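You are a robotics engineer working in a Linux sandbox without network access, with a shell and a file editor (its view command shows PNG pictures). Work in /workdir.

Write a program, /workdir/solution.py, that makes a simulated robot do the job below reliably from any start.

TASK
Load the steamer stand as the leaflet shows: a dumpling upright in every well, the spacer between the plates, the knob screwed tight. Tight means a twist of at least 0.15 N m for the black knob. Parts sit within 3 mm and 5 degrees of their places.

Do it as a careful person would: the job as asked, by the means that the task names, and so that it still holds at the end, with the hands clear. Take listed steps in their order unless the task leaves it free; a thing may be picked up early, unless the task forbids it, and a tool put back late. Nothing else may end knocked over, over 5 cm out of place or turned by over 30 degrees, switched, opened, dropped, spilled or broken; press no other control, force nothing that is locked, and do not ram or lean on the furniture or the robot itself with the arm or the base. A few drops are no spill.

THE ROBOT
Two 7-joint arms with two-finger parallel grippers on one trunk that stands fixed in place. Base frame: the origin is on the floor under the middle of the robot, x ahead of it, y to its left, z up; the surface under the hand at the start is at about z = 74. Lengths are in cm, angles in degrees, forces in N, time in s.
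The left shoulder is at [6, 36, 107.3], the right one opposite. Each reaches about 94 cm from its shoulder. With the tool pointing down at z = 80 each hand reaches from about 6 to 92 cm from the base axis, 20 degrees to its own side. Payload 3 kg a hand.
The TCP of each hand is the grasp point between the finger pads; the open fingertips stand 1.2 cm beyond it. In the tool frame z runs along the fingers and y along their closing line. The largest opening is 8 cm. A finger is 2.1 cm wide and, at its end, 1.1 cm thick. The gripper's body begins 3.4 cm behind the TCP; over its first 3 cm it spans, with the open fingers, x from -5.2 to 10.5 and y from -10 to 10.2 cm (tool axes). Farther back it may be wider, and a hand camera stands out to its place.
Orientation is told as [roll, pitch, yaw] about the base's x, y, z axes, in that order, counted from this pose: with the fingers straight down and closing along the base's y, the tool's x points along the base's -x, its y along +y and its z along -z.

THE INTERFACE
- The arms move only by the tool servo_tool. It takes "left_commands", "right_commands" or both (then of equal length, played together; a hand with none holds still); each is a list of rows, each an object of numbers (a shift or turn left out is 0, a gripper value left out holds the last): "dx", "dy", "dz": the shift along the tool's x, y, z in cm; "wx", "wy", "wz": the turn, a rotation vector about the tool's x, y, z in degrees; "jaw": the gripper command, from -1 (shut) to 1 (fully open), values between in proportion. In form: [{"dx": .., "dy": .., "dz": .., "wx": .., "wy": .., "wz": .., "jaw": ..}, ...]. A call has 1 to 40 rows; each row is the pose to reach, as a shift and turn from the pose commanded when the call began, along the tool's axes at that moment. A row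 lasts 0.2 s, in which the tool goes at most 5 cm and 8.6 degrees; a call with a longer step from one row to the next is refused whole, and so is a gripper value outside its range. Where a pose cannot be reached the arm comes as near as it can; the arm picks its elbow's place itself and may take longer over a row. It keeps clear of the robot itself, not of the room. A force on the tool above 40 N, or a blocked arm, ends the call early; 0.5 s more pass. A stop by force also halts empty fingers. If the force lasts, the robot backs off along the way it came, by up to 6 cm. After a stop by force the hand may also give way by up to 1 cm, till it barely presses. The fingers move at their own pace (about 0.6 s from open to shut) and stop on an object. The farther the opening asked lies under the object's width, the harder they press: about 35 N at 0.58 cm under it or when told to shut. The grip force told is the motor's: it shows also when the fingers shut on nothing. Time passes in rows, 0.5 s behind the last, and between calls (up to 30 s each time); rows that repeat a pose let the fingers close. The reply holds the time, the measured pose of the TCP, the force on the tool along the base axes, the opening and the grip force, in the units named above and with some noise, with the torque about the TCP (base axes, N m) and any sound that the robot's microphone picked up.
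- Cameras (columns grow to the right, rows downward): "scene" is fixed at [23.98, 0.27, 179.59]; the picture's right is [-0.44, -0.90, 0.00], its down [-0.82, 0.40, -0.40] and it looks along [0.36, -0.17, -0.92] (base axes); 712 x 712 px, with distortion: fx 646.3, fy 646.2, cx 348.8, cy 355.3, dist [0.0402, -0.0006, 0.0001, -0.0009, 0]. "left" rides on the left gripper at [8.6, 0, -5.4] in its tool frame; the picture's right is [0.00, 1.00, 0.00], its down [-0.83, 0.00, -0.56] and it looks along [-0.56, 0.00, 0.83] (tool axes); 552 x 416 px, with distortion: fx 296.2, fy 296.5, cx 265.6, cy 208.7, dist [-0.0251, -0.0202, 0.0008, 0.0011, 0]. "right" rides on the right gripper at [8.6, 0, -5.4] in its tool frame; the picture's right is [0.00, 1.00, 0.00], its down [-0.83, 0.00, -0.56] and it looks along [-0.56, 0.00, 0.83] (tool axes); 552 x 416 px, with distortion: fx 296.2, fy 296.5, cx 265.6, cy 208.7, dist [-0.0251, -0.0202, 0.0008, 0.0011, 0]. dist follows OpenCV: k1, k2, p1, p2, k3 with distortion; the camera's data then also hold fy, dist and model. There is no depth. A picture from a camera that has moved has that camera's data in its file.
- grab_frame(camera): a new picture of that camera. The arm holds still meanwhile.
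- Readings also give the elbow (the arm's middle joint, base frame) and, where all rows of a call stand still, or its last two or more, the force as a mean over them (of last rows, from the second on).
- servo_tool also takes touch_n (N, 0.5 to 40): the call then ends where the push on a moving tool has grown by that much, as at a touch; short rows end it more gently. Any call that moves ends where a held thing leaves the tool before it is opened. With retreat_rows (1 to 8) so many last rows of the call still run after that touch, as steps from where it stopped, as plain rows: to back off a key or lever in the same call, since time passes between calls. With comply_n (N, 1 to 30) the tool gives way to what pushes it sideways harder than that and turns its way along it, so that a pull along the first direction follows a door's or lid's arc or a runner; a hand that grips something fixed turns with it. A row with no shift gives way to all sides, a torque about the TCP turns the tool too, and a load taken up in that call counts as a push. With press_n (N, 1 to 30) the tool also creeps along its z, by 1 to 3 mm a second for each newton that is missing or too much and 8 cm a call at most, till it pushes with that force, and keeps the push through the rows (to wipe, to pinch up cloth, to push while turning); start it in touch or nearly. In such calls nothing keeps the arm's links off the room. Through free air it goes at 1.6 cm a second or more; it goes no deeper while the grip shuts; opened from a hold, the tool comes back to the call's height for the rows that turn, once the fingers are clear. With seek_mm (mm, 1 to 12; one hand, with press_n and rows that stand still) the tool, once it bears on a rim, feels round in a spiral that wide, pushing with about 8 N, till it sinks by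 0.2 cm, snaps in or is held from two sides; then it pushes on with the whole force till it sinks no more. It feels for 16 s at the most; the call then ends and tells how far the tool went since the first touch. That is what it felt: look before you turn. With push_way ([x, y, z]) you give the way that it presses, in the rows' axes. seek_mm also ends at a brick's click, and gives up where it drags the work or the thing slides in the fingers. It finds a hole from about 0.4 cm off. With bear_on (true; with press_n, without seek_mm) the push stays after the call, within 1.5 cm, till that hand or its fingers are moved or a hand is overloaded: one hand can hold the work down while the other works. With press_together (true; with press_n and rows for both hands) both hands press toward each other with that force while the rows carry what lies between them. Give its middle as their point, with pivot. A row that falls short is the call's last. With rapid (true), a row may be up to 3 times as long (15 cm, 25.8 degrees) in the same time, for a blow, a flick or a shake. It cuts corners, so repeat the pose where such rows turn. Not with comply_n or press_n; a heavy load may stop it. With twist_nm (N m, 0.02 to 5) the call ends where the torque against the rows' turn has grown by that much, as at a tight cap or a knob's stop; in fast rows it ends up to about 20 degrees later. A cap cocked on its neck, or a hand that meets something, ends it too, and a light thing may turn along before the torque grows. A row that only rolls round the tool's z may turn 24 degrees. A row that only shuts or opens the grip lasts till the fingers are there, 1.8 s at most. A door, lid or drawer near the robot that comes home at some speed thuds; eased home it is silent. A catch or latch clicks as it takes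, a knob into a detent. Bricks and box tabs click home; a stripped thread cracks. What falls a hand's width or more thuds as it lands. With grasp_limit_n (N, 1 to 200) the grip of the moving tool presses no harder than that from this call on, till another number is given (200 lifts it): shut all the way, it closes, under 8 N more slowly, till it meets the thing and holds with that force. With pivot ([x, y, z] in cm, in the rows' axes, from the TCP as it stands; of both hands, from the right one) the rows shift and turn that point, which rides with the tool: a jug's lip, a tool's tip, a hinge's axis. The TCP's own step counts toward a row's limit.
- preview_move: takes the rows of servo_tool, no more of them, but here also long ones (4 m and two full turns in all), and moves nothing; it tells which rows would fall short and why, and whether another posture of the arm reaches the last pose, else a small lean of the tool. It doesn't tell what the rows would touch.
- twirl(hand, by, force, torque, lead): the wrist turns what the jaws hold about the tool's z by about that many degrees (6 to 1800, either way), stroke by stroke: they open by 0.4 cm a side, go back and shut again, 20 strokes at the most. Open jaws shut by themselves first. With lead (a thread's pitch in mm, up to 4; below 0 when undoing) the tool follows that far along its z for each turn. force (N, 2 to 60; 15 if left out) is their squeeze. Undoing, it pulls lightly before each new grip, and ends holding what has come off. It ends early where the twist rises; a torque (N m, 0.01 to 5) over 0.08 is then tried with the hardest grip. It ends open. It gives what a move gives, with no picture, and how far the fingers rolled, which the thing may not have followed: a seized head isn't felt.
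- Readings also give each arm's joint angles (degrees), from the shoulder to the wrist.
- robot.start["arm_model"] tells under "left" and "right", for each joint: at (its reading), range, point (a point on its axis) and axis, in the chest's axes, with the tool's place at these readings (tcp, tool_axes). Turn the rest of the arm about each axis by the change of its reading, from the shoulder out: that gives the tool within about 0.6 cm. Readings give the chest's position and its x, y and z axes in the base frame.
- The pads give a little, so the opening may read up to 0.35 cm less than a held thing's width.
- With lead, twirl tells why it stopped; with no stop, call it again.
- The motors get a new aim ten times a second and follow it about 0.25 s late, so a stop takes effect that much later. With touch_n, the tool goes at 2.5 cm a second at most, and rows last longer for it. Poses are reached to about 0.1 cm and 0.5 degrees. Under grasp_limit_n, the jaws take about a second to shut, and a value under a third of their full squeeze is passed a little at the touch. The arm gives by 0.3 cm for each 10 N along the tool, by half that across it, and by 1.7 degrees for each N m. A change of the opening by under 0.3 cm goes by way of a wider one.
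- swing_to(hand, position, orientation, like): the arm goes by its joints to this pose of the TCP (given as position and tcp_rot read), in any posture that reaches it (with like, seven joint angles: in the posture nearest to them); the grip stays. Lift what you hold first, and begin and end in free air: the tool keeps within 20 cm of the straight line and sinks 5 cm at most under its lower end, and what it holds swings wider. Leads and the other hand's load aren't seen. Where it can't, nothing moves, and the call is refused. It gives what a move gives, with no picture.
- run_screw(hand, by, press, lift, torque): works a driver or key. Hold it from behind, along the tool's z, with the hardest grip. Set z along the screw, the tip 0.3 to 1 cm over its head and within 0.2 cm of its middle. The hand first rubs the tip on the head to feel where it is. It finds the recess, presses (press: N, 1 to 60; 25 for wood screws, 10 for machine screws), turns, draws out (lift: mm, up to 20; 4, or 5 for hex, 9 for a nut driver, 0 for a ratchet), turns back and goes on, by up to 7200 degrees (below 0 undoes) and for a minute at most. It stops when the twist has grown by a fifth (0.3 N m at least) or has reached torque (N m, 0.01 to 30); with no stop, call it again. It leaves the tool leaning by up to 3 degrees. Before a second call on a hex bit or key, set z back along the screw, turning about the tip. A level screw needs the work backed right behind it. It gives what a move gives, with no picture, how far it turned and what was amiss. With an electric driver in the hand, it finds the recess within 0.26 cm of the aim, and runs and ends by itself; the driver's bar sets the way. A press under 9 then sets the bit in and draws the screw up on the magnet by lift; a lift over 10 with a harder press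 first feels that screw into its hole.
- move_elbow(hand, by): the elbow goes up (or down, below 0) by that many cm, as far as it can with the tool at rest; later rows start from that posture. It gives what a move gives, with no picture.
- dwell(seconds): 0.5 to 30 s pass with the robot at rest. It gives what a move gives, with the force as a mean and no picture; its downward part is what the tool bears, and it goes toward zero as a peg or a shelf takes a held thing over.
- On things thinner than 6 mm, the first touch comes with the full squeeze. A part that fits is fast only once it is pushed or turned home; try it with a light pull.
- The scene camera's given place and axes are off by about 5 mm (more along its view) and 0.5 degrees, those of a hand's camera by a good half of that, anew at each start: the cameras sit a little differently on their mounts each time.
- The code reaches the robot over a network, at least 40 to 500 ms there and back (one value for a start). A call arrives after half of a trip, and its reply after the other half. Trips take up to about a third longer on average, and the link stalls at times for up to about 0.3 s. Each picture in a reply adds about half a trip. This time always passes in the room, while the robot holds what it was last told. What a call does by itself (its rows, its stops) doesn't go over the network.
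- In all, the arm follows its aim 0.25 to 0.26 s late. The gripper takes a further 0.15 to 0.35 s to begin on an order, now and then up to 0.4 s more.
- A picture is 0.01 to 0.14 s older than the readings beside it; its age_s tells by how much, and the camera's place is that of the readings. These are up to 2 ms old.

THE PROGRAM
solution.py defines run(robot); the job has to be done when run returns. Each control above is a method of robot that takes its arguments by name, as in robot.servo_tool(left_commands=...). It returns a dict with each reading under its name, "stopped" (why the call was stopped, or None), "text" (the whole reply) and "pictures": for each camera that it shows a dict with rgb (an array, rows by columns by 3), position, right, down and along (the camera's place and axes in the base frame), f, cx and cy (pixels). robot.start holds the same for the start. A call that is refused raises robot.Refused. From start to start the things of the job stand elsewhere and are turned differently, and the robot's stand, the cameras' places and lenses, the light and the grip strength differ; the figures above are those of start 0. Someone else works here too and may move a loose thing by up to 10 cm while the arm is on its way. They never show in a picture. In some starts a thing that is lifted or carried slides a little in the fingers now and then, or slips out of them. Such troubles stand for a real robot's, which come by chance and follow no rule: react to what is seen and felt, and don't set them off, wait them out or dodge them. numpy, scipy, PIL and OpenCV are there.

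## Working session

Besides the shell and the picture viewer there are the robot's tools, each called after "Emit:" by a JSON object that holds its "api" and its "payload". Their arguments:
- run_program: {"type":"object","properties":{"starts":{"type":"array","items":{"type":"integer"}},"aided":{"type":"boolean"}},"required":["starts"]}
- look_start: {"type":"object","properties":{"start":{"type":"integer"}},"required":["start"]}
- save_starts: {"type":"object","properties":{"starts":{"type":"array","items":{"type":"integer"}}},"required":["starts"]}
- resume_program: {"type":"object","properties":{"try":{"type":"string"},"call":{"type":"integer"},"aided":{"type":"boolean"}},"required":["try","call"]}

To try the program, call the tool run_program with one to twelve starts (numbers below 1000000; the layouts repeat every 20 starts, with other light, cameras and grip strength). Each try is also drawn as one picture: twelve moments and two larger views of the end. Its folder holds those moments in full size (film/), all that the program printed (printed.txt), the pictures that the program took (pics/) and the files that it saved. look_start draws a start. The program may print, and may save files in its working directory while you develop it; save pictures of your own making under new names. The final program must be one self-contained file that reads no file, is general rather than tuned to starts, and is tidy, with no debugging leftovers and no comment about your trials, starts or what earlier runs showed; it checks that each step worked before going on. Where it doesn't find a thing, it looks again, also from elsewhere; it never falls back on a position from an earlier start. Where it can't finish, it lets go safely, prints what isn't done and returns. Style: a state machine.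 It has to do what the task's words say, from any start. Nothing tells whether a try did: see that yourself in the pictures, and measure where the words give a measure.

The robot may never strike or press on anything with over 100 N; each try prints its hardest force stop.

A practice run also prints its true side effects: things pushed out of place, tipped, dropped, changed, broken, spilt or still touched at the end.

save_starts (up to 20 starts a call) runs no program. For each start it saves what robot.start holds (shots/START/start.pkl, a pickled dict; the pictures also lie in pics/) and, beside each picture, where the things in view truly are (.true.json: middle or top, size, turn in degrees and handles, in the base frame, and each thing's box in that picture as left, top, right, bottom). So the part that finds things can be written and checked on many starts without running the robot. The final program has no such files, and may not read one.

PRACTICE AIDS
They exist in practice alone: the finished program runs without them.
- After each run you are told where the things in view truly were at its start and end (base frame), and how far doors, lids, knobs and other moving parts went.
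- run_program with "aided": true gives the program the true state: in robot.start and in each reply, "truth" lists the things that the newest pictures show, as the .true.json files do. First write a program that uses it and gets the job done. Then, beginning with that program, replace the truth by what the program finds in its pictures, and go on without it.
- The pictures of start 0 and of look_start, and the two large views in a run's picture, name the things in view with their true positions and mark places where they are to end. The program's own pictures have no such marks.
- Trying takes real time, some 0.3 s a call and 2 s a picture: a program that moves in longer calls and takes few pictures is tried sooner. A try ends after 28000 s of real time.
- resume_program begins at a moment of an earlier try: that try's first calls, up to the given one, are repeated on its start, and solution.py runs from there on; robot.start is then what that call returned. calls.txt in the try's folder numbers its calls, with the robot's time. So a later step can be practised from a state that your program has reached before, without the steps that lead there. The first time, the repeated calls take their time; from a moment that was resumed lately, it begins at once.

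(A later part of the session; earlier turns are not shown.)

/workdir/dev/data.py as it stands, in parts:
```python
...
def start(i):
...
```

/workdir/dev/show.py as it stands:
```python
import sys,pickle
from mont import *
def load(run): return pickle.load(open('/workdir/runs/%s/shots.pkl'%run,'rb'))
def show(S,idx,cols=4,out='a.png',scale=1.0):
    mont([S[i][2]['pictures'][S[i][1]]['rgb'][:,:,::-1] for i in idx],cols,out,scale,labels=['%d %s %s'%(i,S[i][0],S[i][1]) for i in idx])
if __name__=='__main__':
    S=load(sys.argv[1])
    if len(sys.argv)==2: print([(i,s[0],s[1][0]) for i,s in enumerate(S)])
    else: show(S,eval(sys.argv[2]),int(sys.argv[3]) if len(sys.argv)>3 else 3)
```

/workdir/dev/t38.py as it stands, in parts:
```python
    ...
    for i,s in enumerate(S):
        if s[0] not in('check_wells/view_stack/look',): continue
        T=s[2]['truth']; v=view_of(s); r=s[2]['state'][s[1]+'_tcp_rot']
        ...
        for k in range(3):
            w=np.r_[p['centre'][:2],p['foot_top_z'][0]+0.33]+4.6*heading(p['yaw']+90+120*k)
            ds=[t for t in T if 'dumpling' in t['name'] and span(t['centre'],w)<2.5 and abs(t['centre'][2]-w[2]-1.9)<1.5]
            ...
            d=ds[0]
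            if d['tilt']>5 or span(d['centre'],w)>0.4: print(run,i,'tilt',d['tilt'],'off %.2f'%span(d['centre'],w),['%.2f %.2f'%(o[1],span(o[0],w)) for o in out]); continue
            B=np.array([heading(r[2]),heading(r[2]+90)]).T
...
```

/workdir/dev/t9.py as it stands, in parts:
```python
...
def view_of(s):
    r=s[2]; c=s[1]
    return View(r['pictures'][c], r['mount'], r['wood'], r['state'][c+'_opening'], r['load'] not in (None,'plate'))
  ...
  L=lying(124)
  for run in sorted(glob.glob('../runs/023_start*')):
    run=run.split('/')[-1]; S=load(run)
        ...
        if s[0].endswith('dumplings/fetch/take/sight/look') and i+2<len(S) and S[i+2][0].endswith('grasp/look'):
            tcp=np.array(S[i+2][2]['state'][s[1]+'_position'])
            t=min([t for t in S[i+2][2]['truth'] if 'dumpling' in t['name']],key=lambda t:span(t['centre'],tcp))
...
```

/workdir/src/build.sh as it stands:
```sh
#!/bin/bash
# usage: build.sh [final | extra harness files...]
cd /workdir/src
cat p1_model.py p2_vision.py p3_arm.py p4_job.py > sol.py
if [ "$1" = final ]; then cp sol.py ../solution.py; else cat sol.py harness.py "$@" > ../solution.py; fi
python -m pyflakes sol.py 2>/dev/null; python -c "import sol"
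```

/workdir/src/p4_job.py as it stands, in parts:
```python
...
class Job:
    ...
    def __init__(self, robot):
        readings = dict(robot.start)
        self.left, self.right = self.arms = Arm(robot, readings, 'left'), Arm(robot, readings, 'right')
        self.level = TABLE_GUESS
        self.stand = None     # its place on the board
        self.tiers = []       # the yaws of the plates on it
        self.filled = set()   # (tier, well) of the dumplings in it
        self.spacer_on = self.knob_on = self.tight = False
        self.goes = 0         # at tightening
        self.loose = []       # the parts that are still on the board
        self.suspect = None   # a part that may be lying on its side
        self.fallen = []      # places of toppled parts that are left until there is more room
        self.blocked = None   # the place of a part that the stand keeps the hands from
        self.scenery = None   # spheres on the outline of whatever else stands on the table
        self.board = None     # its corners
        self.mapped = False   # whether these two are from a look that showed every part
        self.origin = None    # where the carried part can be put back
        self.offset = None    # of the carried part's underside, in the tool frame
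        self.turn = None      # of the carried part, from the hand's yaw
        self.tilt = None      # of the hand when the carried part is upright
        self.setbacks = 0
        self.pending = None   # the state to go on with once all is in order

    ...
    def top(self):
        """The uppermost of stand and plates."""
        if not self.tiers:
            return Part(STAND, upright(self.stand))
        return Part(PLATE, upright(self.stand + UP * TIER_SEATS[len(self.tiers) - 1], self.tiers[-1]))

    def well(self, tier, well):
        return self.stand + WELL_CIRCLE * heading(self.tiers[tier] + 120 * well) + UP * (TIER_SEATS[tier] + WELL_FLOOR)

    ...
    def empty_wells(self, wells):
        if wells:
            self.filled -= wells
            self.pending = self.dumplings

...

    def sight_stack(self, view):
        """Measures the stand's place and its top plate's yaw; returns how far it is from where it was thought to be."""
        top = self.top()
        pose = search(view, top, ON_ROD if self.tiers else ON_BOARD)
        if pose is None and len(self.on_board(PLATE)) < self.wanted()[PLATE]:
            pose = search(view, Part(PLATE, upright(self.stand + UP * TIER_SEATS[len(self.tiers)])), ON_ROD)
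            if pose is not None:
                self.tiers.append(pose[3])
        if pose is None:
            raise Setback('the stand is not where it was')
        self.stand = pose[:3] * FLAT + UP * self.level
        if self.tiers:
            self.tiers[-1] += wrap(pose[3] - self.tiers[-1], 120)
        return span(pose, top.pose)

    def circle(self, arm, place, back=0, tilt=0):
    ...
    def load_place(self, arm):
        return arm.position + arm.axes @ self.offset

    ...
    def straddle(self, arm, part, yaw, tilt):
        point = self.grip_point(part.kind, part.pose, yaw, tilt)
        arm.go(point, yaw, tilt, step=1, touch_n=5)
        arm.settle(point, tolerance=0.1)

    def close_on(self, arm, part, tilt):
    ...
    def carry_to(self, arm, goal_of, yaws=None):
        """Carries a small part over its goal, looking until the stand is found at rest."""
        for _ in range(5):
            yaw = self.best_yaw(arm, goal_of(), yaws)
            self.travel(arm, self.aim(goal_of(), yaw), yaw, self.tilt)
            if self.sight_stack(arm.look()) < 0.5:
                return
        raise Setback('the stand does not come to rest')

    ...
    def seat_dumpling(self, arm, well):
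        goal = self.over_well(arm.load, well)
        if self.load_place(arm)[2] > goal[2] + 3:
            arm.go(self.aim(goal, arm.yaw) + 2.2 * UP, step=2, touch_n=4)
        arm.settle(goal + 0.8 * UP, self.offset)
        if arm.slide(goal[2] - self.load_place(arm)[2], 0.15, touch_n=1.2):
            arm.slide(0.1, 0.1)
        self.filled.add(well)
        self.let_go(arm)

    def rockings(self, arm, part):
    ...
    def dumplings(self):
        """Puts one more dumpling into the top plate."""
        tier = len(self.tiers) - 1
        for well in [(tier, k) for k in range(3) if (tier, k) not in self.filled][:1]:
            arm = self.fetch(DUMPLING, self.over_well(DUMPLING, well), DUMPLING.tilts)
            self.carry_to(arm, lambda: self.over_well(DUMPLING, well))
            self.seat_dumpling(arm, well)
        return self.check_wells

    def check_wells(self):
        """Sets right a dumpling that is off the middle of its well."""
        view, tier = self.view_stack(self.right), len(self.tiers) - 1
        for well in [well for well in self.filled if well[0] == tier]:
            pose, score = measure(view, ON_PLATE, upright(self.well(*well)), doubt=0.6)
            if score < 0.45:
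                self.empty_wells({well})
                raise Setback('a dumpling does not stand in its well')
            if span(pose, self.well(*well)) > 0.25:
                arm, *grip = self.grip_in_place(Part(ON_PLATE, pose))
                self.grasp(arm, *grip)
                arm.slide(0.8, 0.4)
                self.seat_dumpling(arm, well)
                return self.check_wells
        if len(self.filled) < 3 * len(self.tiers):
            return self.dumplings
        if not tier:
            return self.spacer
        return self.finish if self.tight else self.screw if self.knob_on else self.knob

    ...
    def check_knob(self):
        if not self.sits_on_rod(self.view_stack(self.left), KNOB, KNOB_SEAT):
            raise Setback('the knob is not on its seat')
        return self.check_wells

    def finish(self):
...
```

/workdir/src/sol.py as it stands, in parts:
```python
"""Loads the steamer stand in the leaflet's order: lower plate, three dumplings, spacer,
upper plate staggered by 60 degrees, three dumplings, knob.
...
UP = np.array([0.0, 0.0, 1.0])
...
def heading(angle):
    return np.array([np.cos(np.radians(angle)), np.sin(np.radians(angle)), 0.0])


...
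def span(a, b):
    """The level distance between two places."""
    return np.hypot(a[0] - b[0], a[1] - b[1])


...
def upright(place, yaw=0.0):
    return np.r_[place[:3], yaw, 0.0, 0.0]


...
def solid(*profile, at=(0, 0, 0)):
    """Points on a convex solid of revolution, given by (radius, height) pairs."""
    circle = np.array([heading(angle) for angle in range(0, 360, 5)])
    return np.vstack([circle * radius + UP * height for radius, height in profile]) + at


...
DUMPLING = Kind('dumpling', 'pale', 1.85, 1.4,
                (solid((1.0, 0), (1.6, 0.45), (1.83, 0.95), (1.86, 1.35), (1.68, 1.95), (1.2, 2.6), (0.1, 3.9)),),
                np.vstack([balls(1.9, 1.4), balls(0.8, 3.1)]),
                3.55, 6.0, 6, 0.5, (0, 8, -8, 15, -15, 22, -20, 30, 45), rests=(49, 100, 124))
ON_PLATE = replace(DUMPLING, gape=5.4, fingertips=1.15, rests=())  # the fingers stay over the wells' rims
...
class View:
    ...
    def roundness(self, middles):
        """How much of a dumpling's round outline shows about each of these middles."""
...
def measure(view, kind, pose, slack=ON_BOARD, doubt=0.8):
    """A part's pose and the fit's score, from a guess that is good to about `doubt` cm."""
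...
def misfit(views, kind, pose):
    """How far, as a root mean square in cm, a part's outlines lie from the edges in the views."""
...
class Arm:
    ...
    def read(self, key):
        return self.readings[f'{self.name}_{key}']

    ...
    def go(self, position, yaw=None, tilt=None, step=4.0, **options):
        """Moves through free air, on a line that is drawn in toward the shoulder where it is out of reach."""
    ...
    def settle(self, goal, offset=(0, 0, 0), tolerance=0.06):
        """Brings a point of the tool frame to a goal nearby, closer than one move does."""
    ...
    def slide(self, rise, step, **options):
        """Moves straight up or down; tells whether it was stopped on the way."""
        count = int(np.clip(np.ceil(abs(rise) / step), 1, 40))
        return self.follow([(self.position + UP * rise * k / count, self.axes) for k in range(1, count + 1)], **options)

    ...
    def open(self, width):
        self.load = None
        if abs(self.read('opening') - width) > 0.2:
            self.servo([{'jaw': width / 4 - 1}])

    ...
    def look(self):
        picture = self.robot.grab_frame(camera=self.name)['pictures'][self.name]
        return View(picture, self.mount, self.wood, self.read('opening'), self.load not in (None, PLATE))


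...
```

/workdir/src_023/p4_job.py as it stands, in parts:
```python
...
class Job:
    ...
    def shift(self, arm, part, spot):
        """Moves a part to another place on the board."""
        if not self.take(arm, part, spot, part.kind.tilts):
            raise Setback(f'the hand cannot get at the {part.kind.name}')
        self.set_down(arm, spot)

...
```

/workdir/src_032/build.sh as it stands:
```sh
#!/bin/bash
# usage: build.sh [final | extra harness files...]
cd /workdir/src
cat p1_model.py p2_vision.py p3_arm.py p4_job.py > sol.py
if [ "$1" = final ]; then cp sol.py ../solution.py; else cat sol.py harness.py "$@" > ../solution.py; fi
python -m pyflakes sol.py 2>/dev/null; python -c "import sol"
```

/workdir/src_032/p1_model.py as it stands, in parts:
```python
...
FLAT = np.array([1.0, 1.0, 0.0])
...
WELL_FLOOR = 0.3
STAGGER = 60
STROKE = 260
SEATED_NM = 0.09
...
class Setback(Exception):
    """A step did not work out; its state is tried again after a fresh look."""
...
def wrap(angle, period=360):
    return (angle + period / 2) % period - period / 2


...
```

```bash
cd /workdir/src; python - <<'E'
p=open('p1_model.py').read()
p=p.replace("(solid((1.0, 0), (1.6, 0.45), (1.83, 0.95), (1.86, 1.35), (1.68, 1.95), (1.2, 2.6), (0.1, 3.9)),),","(solid((1.25, 0), (1.72, 0.4), (1.87, 0.9), (1.88, 1.35), (1.75, 1.95), (1.28, 2.6), (0.1, 3.9)),),")
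open('p1_model.py','w').write(p)
E
./build.sh; cd ../dev; cat > t39.py <<'E'
import sys,glob,pickle; sys.path.insert(0,'/workdir/src')
from sol import *
from t9 import view_of
from show import load
np.set_printoptions(precision=2,suppress=True,linewidth=200,sign=' ',floatmode='fixed')
E=[];L=[];ims=[]
for run in [r.split('/')[-1] for g in sys.argv[1:] for r in sorted(glob.glob('../runs/'+g))]:
    try: S=load(run)
    except Exception: continue
    for i,s in enumerate(S):
        if s[0] not in('check_wells/view_stack/look','spacer/view_stack/look','make_room/view_stack/look') or 'state' not in s[2]: continue
        T=s[2]['truth']; v=view_of(s)
        ps=[t for t in T if t['name'].endswith('plate') and t['centre'][2]>78]
        if not ps: continue
        p=max(ps,key=lambda t:t['centre'][2])
        if span(p['centre'],s[2]['state'][s[1]+'_position'])>2: continue
        for k in range(3):
            w=np.r_[p['centre'][:2],p['foot_top_z'][0]+0.33]+4.6*heading(p['yaw']+90+120*k)
            ds=[t for t in T if 'dumpling' in t['name'] and span(t['centre'],w)<2.5 and abs(t['centre'][2]-w[2]-1.9)<1.5]
            pose,sc=measure(v,ON_PLATE,upright(w),doubt=0.6)
            row=[sc,v.roundness(pose[None,:3]+UP*1.4)[0],span(pose,w),misfit([v],ON_PLATE,pose)]
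            if not ds: E.append(row); continue
            d=ds[0]
            if d['tilt']>5 or span(d['centre'],w)>0.4: print(run,i,'tilt',d['tilt'],'off %.2f'%span(d['centre'],w),np.array(row)); continue
            L.append(row)
L=np.array(L);E=np.array(E); print(len(L),len(E)); print(np.percentile(L,[0,1,5,50,95,100],axis=0)); print(np.percentile(E,[0,1,5,50,95,99,100],axis=0))
k=(E[:,0]>0.45)&(E[:,2]<0.2); print(k.sum(),E[k])
E
python t39.py '025*' '031*' '032*'
```

```text
031_start30 80 tilt 21 off 0.83 [ 0.52  0.09  0.11  0.27]
031_start36 267 tilt 124 off 0.11 [ 0.79  0.46  0.40  0.21]
558 313
[[ 0.59  0.26  0.01  0.03]
 [ 0.66  0.33  0.02  0.03]
 [ 0.72  0.39  0.04  0.04]
 [ 0.91  0.63  0.15  0.12]
 [ 1.00  0.78  0.29  0.19]
 [ 1.00  0.83  0.51  0.23]]
[[ 0.21 -0.03  0.02  0.14]
 [ 0.23  0.04  0.04  0.17]
 [ 0.27  0.10  0.07  0.19]
 [ 0.43  0.25  0.28  0.26]
 [ 0.59  0.50  0.62  0.30]
 [ 0.64  0.52  0.68  0.31]
 [ 0.66  0.54  0.70  0.33]]
52 [[ 0.47  0.32  0.16  0.17]
 [ 0.50  0.25  0.15  0.25]
 [ 0.52  0.26  0.19  0.26]
 [ 0.48  0.28  0.20  0.24]
 [ 0.48  0.27  0.08  0.18]
 [ 0.56  0.41  0.15  0.24]
 [ 0.62  0.43  0.17  0.23]
 [ 0.46  0.32  0.12  0.23]
 [ 0.59  0.17  0.17  0.23]
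 [ 0.52  0.47  0.11  0.24]
 [ 0.46  0.11  0.08  0.27]
 [ 0.45  0.34  0.08  0.26]
 [ 0.52  0.49  0.17  0.23]
 [ 0.47  0.41  0.13  0.26]
 [ 0.47  0.43  0.13  0.26]
 [ 0.54  0.22  0.10  0.29]
 [ 0.45  0.31  0.18  0.24]
 [ 0.52  0.43  0.16  0.22]
 [ 0.54  0.25  0.13  0.24]
 [ 0.59  0.29  0.09  0.25]
 [ 0.56  0.36  0.18  0.21]
 [ 0.55  0.16  0.07  0.20]
 [ 0.46  0.20  0.04  0.22]
 [ 0.46  0.24  0.13  0.24]
 [ 0.46  0.15  0.17  0.24]
 [ 0.52  0.52  0.17  0.20]
 [ 0.45  0.17  0.11  0.25]
 [ 0.50  0.35  0.20  0.21]
 [ 0.63  0.32  0.20  0.20]
 [ 0.45  0.40  0.09  0.25]
 [ 0.65  0.38  0.02  0.23]
 [ 0.45  0.40  0.18  0.24]
 [ 0.45  0.34  0.05  0.25]
 [ 0.48  0.31  0.05  0.23]
 [ 0.50  0.34  0.14  0.26]
 [ 0.46  0.33  0.13  0.26]
 [ 0.54  0.35  0.11  0.22]
 [ 0.55  0.28  0.19  0.16]
 [ 0.55  0.30  0.04  0.23]
 [ 0.61  0.38  0.09  0.22]
 [ 0.62  0.31  0.09  0.22]
 [ 0.52  0.27  0.16  0.19]
 [ 0.53  0.20  0.17  0.24]
 [ 0.45  0.26  0.18  0.21]
 [ 0.47  0.33  0.08  0.25]
 [ 0.45  0.19  0.08  0.27]
 [ 0.55  0.40  0.19  0.24]
 [ 0.56  0.37  0.15  0.24]
 [ 0.52  0.29  0.13  0.21]
 [ 0.52  0.29  0.02  0.25]
 [ 0.48  0.30  0.11  0.18]
 [ 0.45  0.19  0.18  0.27]]
```

```bash
cd /workdir/dev; cat > t40.py <<'E'
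import sys,pickle; sys.path.insert(0,'/workdir/src')
from sol import *
from t9 import view_of
np.set_printoptions(precision=2,suppress=True,linewidth=200,sign=' ',floatmode='fixed')
D=pickle.load(open('t35.pkl','rb'))
CUT=replace(DUMPLING,shape=(solid((1.6, 0.5), (1.87, 0.9), (1.88, 1.35), (1.75, 1.95), (1.28, 2.6), (0.1, 3.9)),))
CUT2=replace(DUMPLING,shape=(solid((1.87, 0.9), (1.88, 1.35), (1.75, 1.95), (1.28, 2.6), (0.1, 3.9)),))
for run,i,s,true,r,tcp,yaw in D:
    if s[0].startswith('check'):
        v=view_of(s); B=np.array([heading(r[2]),heading(r[2]+90)]).T
        print(run,'%4.0f %.1f'%(r[1],tcp[2]-true[2]),*[np.r_[(o[0][:3]-true)@B,o[1]] for o in [measure(v,k,upright(true+[.03,.03,.03])) for k in (DUMPLING,CUT,CUT2)]])
E
python t40.py
```

```text
032_start40   -0 7.4 [ 0.02 -0.05  0.98] [ 0.04 -0.05  0.81] [ 0.04 -0.05  0.81]
032_start40    0 2.5 [ 0.02 -0.05  0.95] [ 0.05 -0.04  0.86] [ 0.03 -0.04  0.82]
032_start40   -0 7.4 [ 0.10 -0.01  0.84] [ 0.13 -0.01  0.85] [ 0.13 -0.01  0.85]
032_start40   -0 2.3 [ 0.44 -0.04  0.51] [ 0.20 -0.03  0.81] [ 0.14 -0.02  0.82]
032_start41   22 7.6 [ 0.04  0.02  0.96] [ 0.04  0.02  0.96] [ 0.04  0.02  0.96]
032_start41   22 2.7 [ 0.08  0.03  0.94] [ 0.06  0.04  0.96] [ 0.06  0.04  0.96]
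032_start43  -20 7.8 [ 0.16 -0.01  0.91] [ 0.25 -0.02  0.94] [ 0.19 -0.01  0.94]
032_start43  -20 2.7 [-0.07 -0.11  0.60] [-0.56  0.00  0.49] [-0.94  0.06  0.58]
032_start46   -0 7.2 [ 0.01 -0.06  0.88] [ 0.07 -0.06  0.90] [ 0.07 -0.06  0.90]
032_start46   -0 2.5 [ 0.02 -0.08  0.86] [ 0.11 -0.09  0.81] [ 0.08 -0.09  0.84]
032_start46   -0 7.3 [ 0.06  0.03  0.92] [ 0.09  0.03  0.86] [ 0.09  0.03  0.86]
032_start46    0 2.4 [ 0.07  0.04  0.91] [ 0.05  0.04  0.83] [ 0.08  0.03  0.87]
032_start49   15 7.6 [-0.00  0.04  0.92] [-0.01  0.04  0.94] [-0.01  0.04  0.94]
032_start49   15 2.8 [ 0.02  0.05  0.86] [ 0.02  0.05  0.80] [ 0.02  0.05  0.80]
032_start50   -0 7.4 [ 0.03  0.06  1.00] [ 0.05  0.05  0.83] [ 0.05  0.05  0.83]
032_start50   -0 2.4 [ 0.07  0.04  0.90] [ 0.22  0.03  0.81] [ 0.20  0.03  0.84]
032_start51   22 7.7 [-0.05  0.00  0.98] [-0.05  0.00  0.98] [-0.05  0.00  0.98]
```

```bash
cd /workdir/src; python - <<'E'
p=open('p4_job.py').read()
def rep(a,b):
    global p
    assert p.count(a)==1,(p.count(a),a)
    p=p.replace(a,b)
rep('''    def sight_stack(self, view):
        """Measures the stand's place and its top plate's yaw; returns how far it is from where it was thought to be."""
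''','''    def sight_stack(self, view, doubt=0.0):
        """Measures the stand's place and its top plate's yaw; returns its shift. A shift within doubt is ignored."""
''')
rep('''        self.stand = pose[:3] * FLAT + UP * self.level
        if self.tiers:
            self.tiers[-1] += wrap(pose[3] - self.tiers[-1], 120)
        return span(pose, top.pose)
''','''        if span(pose, top.pose) >= doubt:
            self.stand = pose[:3] * FLAT + UP * self.level
            if self.tiers:
                self.tiers[-1] += wrap(pose[3] - self.tiers[-1], 120)
        return span(pose, top.pose)
''')
rep('''            if self.sight_stack(arm.look()) < 0.5:
                return
''','''            # From over a well the view is slanting, and less exact than the last one from above.
            if self.sight_stack(arm.look(), doubt=0.2 * (arm.load is DUMPLING)) < 0.5:
                return
''')
rep('''        arm.go(point, yaw, tilt, step=1, touch_n=5)
        arm.settle(point, tolerance=0.1)
''','''        arm.go(point + 0.3 * UP, yaw, tilt, step=1, touch_n=5)
        arm.settle(point, tolerance=0.1)
''')
rep('''            arm.slide(0.1, 0.1)
        self.filled.add(well)
''','''            arm.slide(0.1, 0.1)
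        arm.settle(goal * FLAT + UP * self.load_place(arm)[2], self.offset)
        self.filled.add(well)
''')
rep('''            self.seat_dumpling(arm, well)
        return self.check_wells

    def check_wells(self):
        """Sets right a dumpling that is off the middle of its well."""
''','''            self.seat_dumpling(arm, well)
        self.leeway = LEEWAY[0]
        return self.check_wells

    def check_wells(self):
        """Sets right a dumpling that is a little off the middle of its well."""
''')
rep('''            if score < 0.45:
                self.empty_wells({well})
                raise Setback('a dumpling does not stand in its well')
            if span(pose, self.well(*well)) > 0.25:
''','''            if score < 0.55 or span(pose, self.well(*well)) > 0.4:
                self.empty_wells({well})
                raise Setback('a dumpling does not stand in its well')
            if span(pose, self.well(*well)) > self.leeway:
''')
rep('''                self.seat_dumpling(arm, well)
                return self.check_wells
''','''                self.seat_dumpling(arm, well)
                self.leeway = min(self.leeway + 0.02, LEEWAY[1])
                return self.check_wells
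''')
rep('''            raise Setback('the knob is not on its seat')
''','''            raise Setback('the knob is not on its seat')
        self.leeway = LEEWAY[1]
''')
rep('''        self.goes = 0         # at tightening
''','''        self.goes = 0         # at tightening
        self.leeway = LEEWAY[0]
''')
open('p4_job.py','w').write(p)
p=open('p1_model.py').read()
rep("STAGGER = 60\n","LEEWAY = (0.18, 0.26)  # of a dumpling in its well: aimed at, and allowed\nSTAGGER = 60\n")
open('p1_model.py','w').write(p)
E
./build.sh
```

```text
(no output)
```

Emit:
{"api": "run_program", "payload": {"starts": [44,64,52,53,54,55,56,57,58,59], "aided": true}}

```text
start 44: the program ran to its end; ended at 852 s after 422 calls; force stops 0; side effects: none; picture: runs/034_start44/film.png
truly, at the start (base frame, cm): steamer stand middle [71.7, 1.9, 81.4], turned -90.0 degrees; steamer plate middle [85.1, 18.9, 76.8], turned -90.0 degrees; rice dumpling middle [65.7, -14.2, 76.9], turned -90.0 degrees; rice dumpling middle [65.4, -25.6, 76.9], turned 130.0 degrees; rice dumpling middle [65.8, -33.2, 76.9], turned -16.0 degrees; steamer plate middle [68.6, 28.9, 76.8], turned -90.0 degrees; rice dumpling middle [75.7, -14.1, 76.9], turned -90.0 degrees; rice dumpling middle [75.8, -23.6, 76.9], turned -53.0 degrees; rice dumpling middle [75.8, -33.1, 76.9], turned -16.0 degrees; brass spacer middle [87.7, -14.1, 76.1], turned -90.0 degrees; black knob middle [86.3, 34.1, 76.4], turned -111.0 degrees; brown board middle [76.7, 1.9, 74.5], turned -90.0 degrees
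truly, at the end (base frame, cm): steamer stand middle [72.5, 3.2, 81.4], turned -96.0 degrees; steamer plate middle [72.6, 3.2, 84.8], turned 170.0 degrees; rice dumpling middle [68.4, 1.3, 79.5], turned 65.0 degrees; rice dumpling middle [69.1, 6.1, 85.3], turned 60.0 degrees; rice dumpling middle [76.8, 4.8, 85.3], turned -57.0 degrees; steamer plate middle [72.6, 3.2, 79.0], turned -126.0 degrees; rice dumpling middle [73.0, 7.7, 79.5], turned 100.0 degrees; rice dumpling middle [71.9, -1.3, 85.3], turned -20.0 degrees; black knob middle [72.5, 3.2, 88.0], turned -88.0 degrees; orange t-shirt middle [68.9, 61.2, 77.8]; blue plastic basin middle [79.5, 60.7, 76.5], turned -90.0 degrees; checked towel middle [89.3, 61.5, 76.9]
spacer: no hand can get at the spacer
knob: the knob had to be brought to a better place first
The steamer stand is loaded and its knob is tight.

start 64: the program ran to its end; ended at 965 s after 441 calls; force stops 0; side effects: none; picture: runs/034_start64/film.png
truly, at the start (base frame, cm): steamer stand middle [71.7, 1.9, 81.4], turned -90.0 degrees; steamer plate middle [85.1, 18.9, 76.8], turned -90.0 degrees; rice dumpling middle [65.7, -14.2, 76.9], turned -90.0 degrees; rice dumpling middle [65.4, -25.6, 76.9], turned 130.0 degrees; rice dumpling middle [65.8, -33.2, 76.9], turned -16.0 degrees; steamer plate middle [68.6, 28.9, 76.8], turned -90.0 degrees; rice dumpling middle [75.7, -14.1, 76.9], turned -90.0 degrees; rice dumpling middle [75.8, -23.6, 76.9], turned -53.0 degrees; rice dumpling middle [75.8, -33.1, 76.9], turned -16.0 degrees; brass spacer middle [87.7, -14.1, 76.1], turned -90.0 degrees; black knob middle [86.3, 34.1, 76.4], turned -111.0 degrees; brown board middle [76.7, 1.9, 74.5], turned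 -90.0 degrees
truly, at the end (base frame, cm): steamer plate middle [72.2, 1.2, 84.8], turned 169.0 degrees; rice dumpling middle [67.8, -0.4, 79.5], turned 60.0 degrees; rice dumpling middle [68.8, 4.1, 85.3], turned 63.0 degrees; rice dumpling middle [76.7, 2.6, 85.3], turned -58.0 degrees; steamer plate middle [72.2, 1.1, 79.0], turned -131.0 degrees; rice dumpling middle [75.6, -2.0, 79.5], turned -67.0 degrees; rice dumpling middle [71.3, -3.4, 85.3], turned -22.0 degrees; black knob middle [72.2, 1.2, 88.0], turned -131.0 degrees; orange t-shirt middle [68.9, 61.2, 77.8]; blue plastic basin middle [79.5, 60.7, 76.5], turned -90.0 degrees; checked towel middle [89.3, 61.5, 76.9]
spacer: no hand can get at the spacer
knob: the knob had to be brought to a better place first
The steamer stand is loaded and its knob is tight.

start 52: the program ran to its end; ended at 751 s after 405 calls; force stops 0; side effects: none; picture: runs/034_start52/film.png
truly, at the start (base frame, cm): steamer stand middle [59.5, 2.2, 81.4], turned -77.0 degrees; steamer plate middle [74.5, 19.0, 76.8], turned -90.0 degrees; rice dumpling middle [55.0, -14.0, 76.9], turned -90.0 degrees; rice dumpling middle [55.0, -23.5, 76.9], turned -53.0 degrees; rice dumpling middle [55.0, -33.0, 76.9], turned -16.0 degrees; steamer plate middle [58.0, 29.0, 76.8], turned -90.0 degrees; rice dumpling middle [65.0, -12.2, 76.9], turned -44.0 degrees; rice dumpling middle [65.0, -23.5, 76.9], turned -53.0 degrees; rice dumpling middle [65.0, -33.0, 76.9], turned -16.0 degrees; brass spacer middle [77.0, -14.0, 76.1], turned -90.0 degrees; black knob middle [77.0, 37.0, 76.4], turned -90.0 degrees; brown board middle [66.0, 2.0, 74.5], turned -90.0 degrees
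truly, at the end (base frame, cm): steamer stand middle [59.6, 2.6, 81.4], turned -84.0 degrees; steamer plate middle [59.7, 2.6, 84.8], turned 179.0 degrees; rice dumpling middle [59.7, 7.2, 79.5], turned -42.0 degrees; rice dumpling middle [63.5, 0.2, 79.5], turned -62.0 degrees; rice dumpling middle [59.5, -2.0, 85.3], turned -14.0 degrees; steamer plate middle [59.6, 2.6, 79.0], turned -1.0 degrees; rice dumpling middle [55.6, 0.4, 79.5], turned 97.0 degrees; rice dumpling middle [55.7, 5.0, 85.3], turned -103.0 degrees; rice dumpling middle [63.6, 4.8, 85.3], turned -21.0 degrees; brass spacer middle [59.7, 2.6, 81.9], turned -98.0 degrees; black knob middle [59.6, 2.6, 88.0], turned -115.0 degrees; orange t-shirt middle [58.8, 61.2, 77.8]; blue plastic basin middle [69.5, 60.7, 76.5], turned -90.0 degrees; checked towel middle [79.3, 61.5, 76.9]
dumplings: the fingers did not close on the dumpling
The steamer stand is loaded and its knob is tight.

start 53: the program ran to its end; ended at 1010 s after 497 calls; force stops 0; side effects: none; picture: runs/034_start53/film.png
truly, at the start (base frame, cm): steamer stand middle [56.0, -3.0, 81.4], turned -90.0 degrees; steamer plate middle [69.5, 14.0, 76.8], turned -90.0 degrees; rice dumpling middle [50.0, -19.0, 76.9], turned -90.0 degrees; rice dumpling middle [50.0, -28.5, 76.9], turned -53.0 degrees; rice dumpling middle [48.8, -35.8, 76.9], turned -30.0 degrees; steamer plate middle [53.0, 24.0, 76.8], turned -90.0 degrees; rice dumpling middle [60.0, -19.0, 76.9], turned -90.0 degrees; rice dumpling middle [61.4, -27.3, 76.9], turned 97.0 degrees; rice dumpling middle [59.9, -36.4, 76.9], turned -129.0 degrees; brass spacer middle [70.5, -20.7, 76.1], turned 106.0 degrees; black knob middle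 [71.9, 26.1, 76.4], turned 128.0 degrees; brown board middle [61.0, -3.0, 74.5], turned -90.0 degrees
truly, at the end (base frame, cm): steamer plate middle [56.4, -3.6, 84.8], turned -175.0 degrees; rice dumpling middle [52.6, -6.3, 79.5], turned 69.0 degrees; rice dumpling middle [52.2, -1.6, 85.3], turned -84.0 degrees; rice dumpling middle [56.8, -8.2, 85.3], turned 26.0 degrees; steamer plate middle [56.4, -3.6, 79.0], turned 5.0 degrees; rice dumpling middle [60.2, -1.0, 85.3], turned -119.0 degrees; black knob middle [56.3, -3.6, 88.0], turned -167.0 degrees; orange t-shirt middle [53.8, 56.2, 77.8]; blue plastic basin middle [64.5, 55.7, 76.5], turned -90.0 degrees; checked towel middle [74.3, 56.5, 76.9]
spacer: the spacer slipped out of the fingers
dumplings: the dumpling slipped out of the fingers
knob: the thread of the knob has not caught
The steamer stand is loaded and its knob is tight.

start 54: the program ran to its end; ended at 2164 s after 901 calls; force stops 0; side effects: none; picture: runs/034_start54/film.png
truly, at the start (base frame, cm): steamer stand middle [55.1, 11.9, 81.4], turned -90.0 degrees; steamer plate middle [68.6, 28.9, 76.8], turned -90.0 degrees; rice dumpling middle [49.2, -4.1, 76.9], turned -90.0 degrees; rice dumpling middle [49.2, -13.6, 76.9], turned -53.0 degrees; rice dumpling middle [48.0, -20.9, 76.9], turned -88.0 degrees; steamer plate middle [51.2, 37.3, 76.8], turned 90.0 degrees; rice dumpling middle [58.0, -2.5, 76.9], turned 69.0 degrees; rice dumpling middle [57.7, -15.3, 76.9], turned 29.0 degrees; rice dumpling middle [57.3, -21.9, 76.9], turned 121.0 degrees; brass spacer middle [71.2, -4.1, 76.1], turned -90.0 degrees; black knob middle [71.1, 46.9, 76.4], turned -90.0 degrees; brown board middle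 [60.1, 11.9, 74.5], turned -90.0 degrees; steamer stand leaflet middle [93.8, -8.8, 87.3], turned -90.0 degrees
truly, at the end (base frame, cm): steamer stand middle [55.1, 11.9, 81.4], turned -90.0 degrees; steamer plate middle [59.3, 25.7, 76.8], turned -89.0 degrees; rice dumpling middle [51.9, 8.6, 79.5], turned 78.0 degrees; rice dumpling middle [59.6, 10.8, 79.5], turned -130.0 degrees; rice dumpling middle [48.0, -20.9, 76.9], turned -88.0 degrees; steamer plate middle [55.1, 11.9, 79.0], turned 135.0 degrees; rice dumpling middle [54.1, 16.2, 79.5], turned 124.0 degrees; rice dumpling middle [57.7, -15.3, 76.9], turned 29.0 degrees; rice dumpling middle [57.3, -21.9, 76.9], turned 121.0 degrees; brass spacer middle [55.1, 11.9, 81.9], turned -91.0 degrees; black knob middle [71.1, 46.9, 76.4], turned -90.0 degrees; orange t-shirt middle [53.8, 71.2, 77.8]; blue plastic basin middle [64.5, 70.7, 76.5], turned -90.0 degrees; checked towel middle [74.3, 71.5, 76.9]
upper_plate: the plate has moved
upper_plate: no plate is in view
upper_plate: no plate is in view
upper_plate: no plate is in view
upper_plate: no plate is in view
upper_plate: no plate is in view
upper_plate: no plate is in view
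upper_plate: no plate is in view
upper_plate: no plate is in view
upper_plate: no plate is in view
upper_plate: no plate is in view
upper_plate: no plate is in view
upper_plate: no plate is in view
upper_plate: no plate is in view
upper_plate: no plate is in view
upper_plate: no plate is in view
upper_plate: no plate is in view
Not done. Still to be loaded: plate (1), knob (1), dumpling (3). The knob is not tight.

start 55: the program ran to its end; ended at 734 s after 381 calls; force stops 0; side effects: none; picture: runs/034_start55/film.png
truly, at the start (base frame, cm): steamer stand middle [56.0, 7.0, 81.4], turned -90.0 degrees; steamer plate middle [69.5, 24.0, 76.8], turned -90.0 degrees; rice dumpling middle [50.0, -9.0, 76.9], turned -90.0 degrees; rice dumpling middle [48.6, -18.8, 76.9], turned 132.0 degrees; rice dumpling middle [49.7, -26.3, 76.9], turned 81.0 degrees; steamer plate middle [53.0, 34.0, 76.8], turned -90.0 degrees; rice dumpling middle [58.6, -7.6, 76.9], turned -112.0 degrees; rice dumpling middle [60.0, -18.5, 76.9], turned -53.0 degrees; rice dumpling middle [60.0, -28.0, 76.9], turned -16.0 degrees; brass spacer middle [72.0, -9.0, 76.1], turned -90.0 degrees; black knob middle [71.6, 40.9, 76.4], turned 152.0 degrees; brown board middle [61.0, 7.0, 74.5], turned -90.0 degrees; steamer stand leaflet middle [94.6, -14.0, 87.3], turned -83.0 degrees
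truly, at the end (base frame, cm): steamer plate middle [56.6, 7.1, 84.8], turned -52.0 degrees; rice dumpling middle [52.8, 4.2, 79.5], turned 76.0 degrees; rice dumpling middle [52.4, 8.7, 85.3], turned 91.0 degrees; rice dumpling middle [57.2, 2.6, 85.3], turned 102.0 degrees; steamer plate middle [56.5, 7.1, 79.0], turned 9.0 degrees; rice dumpling middle [60.2, 10.0, 85.3], turned -17.0 degrees; black knob middle [56.5, 7.1, 88.0], turned -122.0 degrees; orange t-shirt middle [53.8, 66.2, 77.8]; blue plastic basin middle [64.5, 65.7, 76.5], turned -90.0 degrees; checked towel middle [74.3, 66.5, 76.9]
The steamer stand is loaded and its knob is tight.

start 56: the program ran to its end; ended at 899 s after 397 calls; force stops 0; side effects: none; picture: runs/034_start56/film.png
truly, at the start (base frame, cm): steamer stand middle [61.0, 7.0, 81.4], turned -90.0 degrees; steamer plate middle [74.5, 24.0, 76.8], turned -90.0 degrees; rice dumpling middle [55.0, -9.0, 76.9], turned -90.0 degrees; rice dumpling middle [55.0, -18.5, 76.9], turned -53.0 degrees; rice dumpling middle [54.8, -25.8, 76.9], turned 146.0 degrees; steamer plate middle [58.0, 34.0, 76.8], turned -90.0 degrees; rice dumpling middle [65.0, -9.0, 76.9], turned -90.0 degrees; rice dumpling middle [65.0, -18.5, 76.9], turned -53.0 degrees; rice dumpling middle [65.0, -28.0, 76.9], turned -16.0 degrees; brass spacer middle [76.1, -8.5, 76.1], turned 13.0 degrees; black knob middle [77.7, 35.9, 76.4], turned -65.0 degrees; brown board middle [66.0, 7.0, 74.5], turned -90.0 degrees
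truly, at the end (base frame, cm): steamer stand middle [60.7, 7.3, 81.4], turned -101.0 degrees; steamer plate middle [60.7, 7.3, 84.8], turned -62.0 degrees; rice dumpling middle [56.7, 5.2, 79.5], turned 69.0 degrees; rice dumpling middle [56.8, 9.9, 85.3], turned -97.0 degrees; rice dumpling middle [60.5, 2.8, 85.3], turned 154.0 degrees; steamer plate middle [60.8, 7.3, 79.0], turned -2.0 degrees; rice dumpling middle [60.8, 12.0, 79.5], turned 16.0 degrees; rice dumpling middle [64.8, 9.5, 85.3], turned -22.0 degrees; black knob middle [60.7, 7.3, 88.0], turned -60.0 degrees; orange t-shirt middle [58.8, 66.2, 77.8]; blue plastic basin middle [69.5, 65.7, 76.5], turned -90.0 degrees; checked towel middle [79.3, 66.5, 76.9]
The steamer stand is loaded and its knob is tight.

start 57: the program ran to its end; ended at 939 s after 414 calls; force stops 2, the hardest at 40 N; side effects: none; picture: runs/034_start57/film.png
truly, at the start (base frame, cm): steamer stand middle [65.9, -3.3, 81.4], turned -90.0 degrees; steamer plate middle [79.4, 13.6, 76.8], turned -90.0 degrees; rice dumpling middle [58.9, -17.8, 76.9], turned 29.0 degrees; rice dumpling middle [58.8, -28.6, 76.9], turned -67.0 degrees; rice dumpling middle [59.8, -38.3, 76.9], turned -16.0 degrees; steamer plate middle [62.9, 23.7, 76.8], turned -90.0 degrees; rice dumpling middle [70.2, -18.3, 76.9], turned 6.0 degrees; rice dumpling middle [69.8, -28.8, 76.9], turned -53.0 degrees; rice dumpling middle [68.7, -40.0, 76.9], turned -105.0 degrees; brass spacer middle [81.9, -19.4, 76.1], turned -90.0 degrees; black knob middle [82.3, 28.8, 76.4], turned -105.0 degrees
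truly, at the end (base frame, cm): steamer stand middle [65.9, -3.3, 81.4], turned -92.0 degrees; steamer plate middle [66.0, -3.3, 84.8], turned -63.0 degrees; rice dumpling middle [62.1, -0.8, 85.3], turned -55.0 degrees; rice dumpling middle [65.7, -7.9, 85.3], turned 79.0 degrees; steamer plate middle [66.0, -3.3, 79.0], turned 117.0 degrees; rice dumpling middle [61.9, -5.3, 79.5], turned -137.0 degrees; rice dumpling middle [69.8, -5.8, 79.5], turned -56.0 degrees; rice dumpling middle [70.0, -1.1, 85.3], turned -55.0 degrees; black knob middle [65.9, -3.3, 88.0], turned 10.0 degrees; orange t-shirt middle [63.8, 56.2, 77.8]; blue plastic basin middle [74.5, 55.7, 76.5], turned -90.0 degrees; checked towel middle [84.3, 56.5, 76.9]
begin: the left hand did not get through: stopped in row 6 (left hand): the force on the tool passed its limit at 40 N (the readings are from after the stop); the commanded pose is now the measured one
recover: the left hand did not get through: stopped in row 2 (left hand): the force on the tool passed its limit at 40 N (the readings are from after the stop); the commanded pose is now the measured one
dumplings: the dumpling slipped out of the fingers
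The steamer stand is loaded and its knob is tight.

start 58: the program ran to its end; ended at 900 s after 409 calls; force stops 0; side effects: none; picture: runs/034_start58/film.png
truly, at the start (base frame, cm): steamer stand middle [61.0, -3.0, 81.4], turned -90.0 degrees; steamer plate middle [74.5, 14.0, 76.8], turned -90.0 degrees; rice dumpling middle [55.6, -19.9, 76.9], turned 44.0 degrees; rice dumpling middle [55.0, -28.5, 76.9], turned -53.0 degrees; rice dumpling middle [55.0, -38.0, 76.9], turned -16.0 degrees; steamer plate middle [58.0, 24.0, 76.8], turned -90.0 degrees; rice dumpling middle [65.0, -19.0, 76.9], turned -90.0 degrees; rice dumpling middle [65.0, -28.5, 76.9], turned -53.0 degrees; rice dumpling middle [65.1, -35.8, 76.9], turned -56.0 degrees; brass spacer middle [75.2, -18.7, 76.1], turned 10.0 degrees; black knob middle [75.8, 28.9, 76.4], turned -2.0 degrees; brown board middle [66.0, -3.0, 74.5], turned -90.0 degrees
truly, at the end (base frame, cm): steamer plate middle [60.7, -2.5, 84.8], turned 179.0 degrees; rice dumpling middle [56.8, -4.9, 79.5], turned -152.0 degrees; rice dumpling middle [56.7, -0.1, 85.3], turned -108.0 degrees; rice dumpling middle [64.7, -0.4, 85.3], turned -14.0 degrees; steamer plate middle [60.7, -2.6, 79.0], turned 2.0 degrees; rice dumpling middle [60.6, -7.0, 85.3], turned -49.0 degrees; black knob middle [60.6, -2.5, 88.0], turned 24.0 degrees; orange t-shirt middle [58.9, 56.2, 77.8]; blue plastic basin middle [69.5, 55.7, 76.5], turned -90.0 degrees; checked towel middle [79.3, 56.5, 76.9]
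dumplings: the dumpling has moved
The steamer stand is loaded and its knob is tight.

start 59: the program ran to its end; ended at 727 s after 374 calls; force stops 0; side effects: none; picture: runs/034_start59/film.png
truly, at the start (base frame, cm): steamer stand middle [61.0, 7.0, 81.4], turned -90.0 degrees; steamer plate middle [74.5, 24.0, 76.8], turned -90.0 degrees; rice dumpling middle [55.0, -9.0, 76.9], turned -90.0 degrees; rice dumpling middle [55.0, -18.5, 76.9], turned -53.0 degrees; rice dumpling middle [55.0, -28.0, 76.9], turned -16.0 degrees; steamer plate middle [58.0, 34.0, 76.8], turned -90.0 degrees; rice dumpling middle [65.0, -9.0, 76.9], turned -90.0 degrees; rice dumpling middle [65.0, -18.5, 76.9], turned -53.0 degrees; rice dumpling middle [64.2, -26.1, 76.9], turned -139.0 degrees; brass spacer middle [75.0, -7.7, 76.1], turned -75.0 degrees; black knob middle [77.0, 42.0, 76.4], turned -90.0 degrees; brown board middle [66.0, 7.0, 74.5], turned -90.0 degrees
truly, at the end (base frame, cm): steamer plate middle [61.0, 7.3, 84.8], turned -53.0 degrees; rice dumpling middle [57.4, 4.4, 79.5], turned 80.0 degrees; rice dumpling middle [56.7, 9.1, 85.3], turned -82.0 degrees; rice dumpling middle [64.5, 10.1, 85.3], turned -19.0 degrees; steamer plate middle [60.9, 7.3, 79.0], turned 8.0 degrees; rice dumpling middle [61.4, 2.7, 85.3], turned -126.0 degrees; black knob middle [60.9, 7.3, 88.0], turned 139.0 degrees; orange t-shirt middle [58.9, 66.2, 77.8]; blue plastic basin middle [69.5, 65.7, 76.5], turned -90.0 degrees; checked towel middle [79.3, 66.5, 76.9]
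The steamer stand is loaded and its knob is tight.
```

```bash
cd /workdir/dev; ./lg 034_start57 0 40 260; python - <<'E'
import pickle,numpy as np
for i in range(60):
    s=pickle.load(open('/workdir/shots/%d/start.pkl'%i,'rb'))
    if i<20 or i==57: print(i,s['left_position'],s['left_tcp_rot'],np.int32(s['left_joint angles']),s['right_position'],s['right_tcp_rot'],np.int32(s['right_joint angles']),s['chest position'])
E
ls ../runs/034_start57/film | head -30
```

```text
 1.8 l begin/park/go [51.04,54.25,109.55] [0.1,0.3,0.5] F [-0.2,-0.9,1.7] Tz -0.05 op 8.01 ff 0.0 ['STOP6: the force on the tool passed its limit at 40 N (the readings are from after the ']
 1.8 SETBACK the left hand did not get through: STOP6: the force on the tool passed its limit at 40 N (the readings are from after the stop); the commanded pose is now the measured one begin/park/go
 3.1 l recover/clear_hands/park/go [51.94,54.21,109.43] [1.1,-0.2,1.0] F [0.7,0.0,1.2] Tz 0.01 op 8.01 ff 0.1 ['STOP2: the force on the tool passed its limit at 40 N (the readings are from after the ']
 3.1 SETBACK the left hand did not get through: STOP2: the force on the tool passed its limit at 40 N (the readings are from after the stop); the commanded pose is now the measured one recover/clear_hands/park/go
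 5.0 l recover/clear_hands/park/go [58.81,51.08,102.23] [0.1,0.1,0.2] F [0.5,0.7,-0.3] Tz 0.03 op 8.01 ff 0.1 
 6.9 r recover/clear_hands/park/go [58.84,-50.96,102.44] [0.0,0.0,0.0] F [-0.7,-0.2,-0.7] Tz 0.0 op 7.99 ff 0.0 
 9.6 l recover/look_over_table/go [55.23,25.82,112.59] [-0.1,10.0,-0.3] F [1.0,0.6,0.5] Tz 0.0 op 8.01 ff 0.0 
 9.6 PIC 0 left recover/look_over_table/look
 13.1 r recover/look_over_table/go [55.06,-26.03,112.48] [0.1,9.9,0.0] F [0.2,1.6,-0.4] Tz 0.01 op 7.99 ff 0.0 
 13.1 PIC 1 right recover/look_over_table/look
 18.7 l recover/look_over_table/go [66.87,26.06,112.68] [-0.1,10.1,0.3] F [-0.1,-0.3,-0.4] Tz 0.0 op 8.01 ff 0.0 
 18.7 PIC 2 left recover/look_over_table/look
 21.3 r recover/look_over_table/go [66.95,-25.88,112.6] [0.1,10.0,0.0] F [-0.5,-0.1,0.6] Tz 0.0 op 7.99 ff 0.0 
 21.3 PIC 3 right recover/look_over_table/look
 30.4 l recover/look_over_table/park/go [58.96,51.15,102.51] [0.0,0.0,-0.4] F [0.3,-0.1,-0.1] Tz 0.0 op 8.01 ff 0.1 
 33.3 r recover/look_over_table/park/go [59.02,-51.02,102.55] [-0.4,0.2,0.2] F [0.5,-0.6,0.1] Tz 0.02 op 7.99 ff 0.0 
 36.6 l begin/look_over_table/go [62.49,25.83,112.53] [0.2,9.7,0.4] F [0.5,0.4,0.5] Tz 0.0 op 8.01 ff 0.0 
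 36.6 PIC 4 left begin/look_over_table/look
 40.0 r begin/look_over_table/go [62.76,-26.12,112.64] [0.1,9.8,-0.1] F [-0.1,-0.4,-0.8] Tz 0.04 op 7.99 ff 0.0 
 40.0 PIC 5 right begin/look_over_table/look
0 [61.65, 3.2, 108.67] [0.0, 0.0, 0.0] [26 16  4 94 -1 69 31] [52.98, -40.57, 109.13] [0.0, 0.0, 0.0] [ -4 -13   0 130   0  62  -5] [0.01, -0.03, 107.31]
1 [53.39, 14.87, 99.49] [0.0, 0.0, 0.0] [ 19   0   4 129   0  49  24] [57.86, -36.99, 106.7] [0.0, 0.0, 0.0] [ -1  -4   0 124   0  60  -1] [-0.01, -0.02, 107.3]
2 [52.69, 20.88, 102.72] [0.0, 0.0, 0.0] [ 13  -6   4 133   0  53  17] [50.82, -28.21, 105.64] [0.0, 0.0, 0.0] [  5 -15   4 137   1  57   8] [0.02, -0.0, 107.28]
3 [40.84, 4.37, 106.39] [0.0, 0.0, 0.0] [ -7 -18  46 133  15  60  30] [51.2, -35.7, 106.89] [0.0, 0.0, 0.0] [  1 -16   0 136   0  59   0] [0.01, -0.0, 107.31]
4 [61.2, 22.69, 100.27] [0.0, 0.0, 0.0] [  9   7   4 119   0  53  14] [55.96, -25.22, 105.78] [0.0, 0.0, 0.0] [  6  -5   5 126   0  58  11] [-0.02, 0.01, 107.3]
5 [59.05, 25.93, 100.14] [0.0, 0.0, 0.0] [  5   3   4 125   0  51  11] [59.12, -26.78, 101.61] [0.0, 0.0, 0.0] [  5   2   4 124   0  53   9] [-0.0, -0.0, 107.29]
6 [53.17, 14.41, 104.49] [0.0, 0.0, 0.0] [ 18  -3   5 126   0  56  24] [50.17, -20.92, 99.59] [0.0, 0.0, 0.0] [ 13  -8   5 139   1  48  18] [-0.0, -0.0, 107.31]
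7 [51.36, 20.09, 108.14] [0.0, 0.0, 0.1] [ 12 -11   6 130   1  61  18] [59.9, -22.45, 104.26] [0.0, 0.0, 0.1] [  9   3   5 119   0  57  14] [-0.0, -0.01, 107.29]
8 [41.7, 58.08, 115.1] [0.0, 0.0, 0.0] [-31 -25   0 132   0  72 -31] [49.86, -38.39, 102.97] [0.0, 0.0, 0.0] [ -3 -15   0 142   0  53  -3] [-0.0, 0.01, 107.29]
9 [52.09, 17.88, 99.62] [0.0, 0.0, 0.0] [ 15  -3   6 134   0  48  21] [66.28, -19.77, 105.79] [0.0, 0.0, 0.0] [ 10  13   5 102  -1  63  15] [0.0, -0.02, 107.29]
10 [61.5, 11.64, 103.95] [0.0, 0.0, 0.0] [ 19  11   4 108  -1  60  24] [52.31, -34.21, 105.99] [0.0, 0.0, 0.0] [  1 -13   0 135   0  58   2] [0.01, 0.01, 107.31]
11 [62.75, 23.84, 103.42] [0.0, 0.0, 0.0] [  7   7   4 114   0  57  12] [52.27, -28.78, 105.37] [0.0, 0.0, 0.0] [  4 -12   4 135   1  57   7] [-0.0, -0.01, 107.31]
12 [58.62, 13.76, 108.35] [0.0, 0.0, 0.0] [ 18   3   4 112   0  64  23] [56.72, -28.61, 102.47] [0.0, 0.0, 0.0] [  5  -2   2 129   0  53   8] [0.0, -0.0, 107.3]
13 [62.77, 13.35, 106.91] [0.0, 0.0, 0.1] [ 17  11   4 104  -1  64  22] [49.72, -40.92, 108.72] [0.0, 0.0, 0.0] [ -6 -19   0 136   0  62  -6] [0.01, -0.01, 107.3]
14 [52.29, 20.73, 102.36] [0.0, 0.0, 0.0] [ 13  -7   4 134   0  52  17] [65.79, -17.08, 106.22] [0.0, 0.0, 0.0] [ 13  14   4 101  -1  64  18] [-0.01, -0.0, 107.31]
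15 [64.93, 22.74, 104.42] [0.0, 0.0, 0.0] [  7  11   5 108  -1  60  13] [58.32, -31.63, 101.07] [0.0, 0.0, 0.1] [  4   0   0 127   0  52   4] [0.0, 0.02, 107.31]
16 [55.3, 20.21, 105.66] [0.0, 0.0, 0.0] [ 12  -4   5 125   0  58  17] [51.46, -24.76, 107.5] [0.0, 0.0, 0.0] [  6 -13   7 133   2  60  12] [0.01, -0.01, 107.3]
17 [57.28, 10.97, 99.69] [0.0, 0.0, 0.0] [ 20   8   5 119  -1  52  26] [44.69, -26.04, 100.11] [0.0, 0.0, 0.0] [  8 -20   5 151   2  49  12] [0.01, -0.01, 107.32]
18 [52.81, 10.51, 103.92] [0.0, 0.0, 0.0] [ 21   0   6 124   0  56  28] [55.92, -36.62, 107.96] [0.0, 0.0, 0.0] [  0  -8   0 127   0  61   0] [0.01, 0.0, 107.3]
19 [48.82, 18.37, 104.19] [0.0, 0.0, 0.0] [ 15 -12   6 137   1  55  21] [59.17, -23.19, 103.43] [0.0, 0.0, 0.0] [  8   2   4 121   0  56  13] [0.01, 0.0, 107.31]
57 [41.64, 58.2, 117.58] [0.0, 0.0, 0.0] [-30 -25   0 129   0  76 -31] [54.74, -43.56, 107.89] [0.0, 0.0, 0.0] [ -9  -9   0 128   0  61  -8] [0.01, -0.0, 107.29]
00_0s.png
01_45s.png
02_69s.png
03_108s.png
04_164s.png
05_213s.png
06_306s.png
07_380s.png
08_528s.png
09_732s.png
10_813s.png
11_939s.png
```

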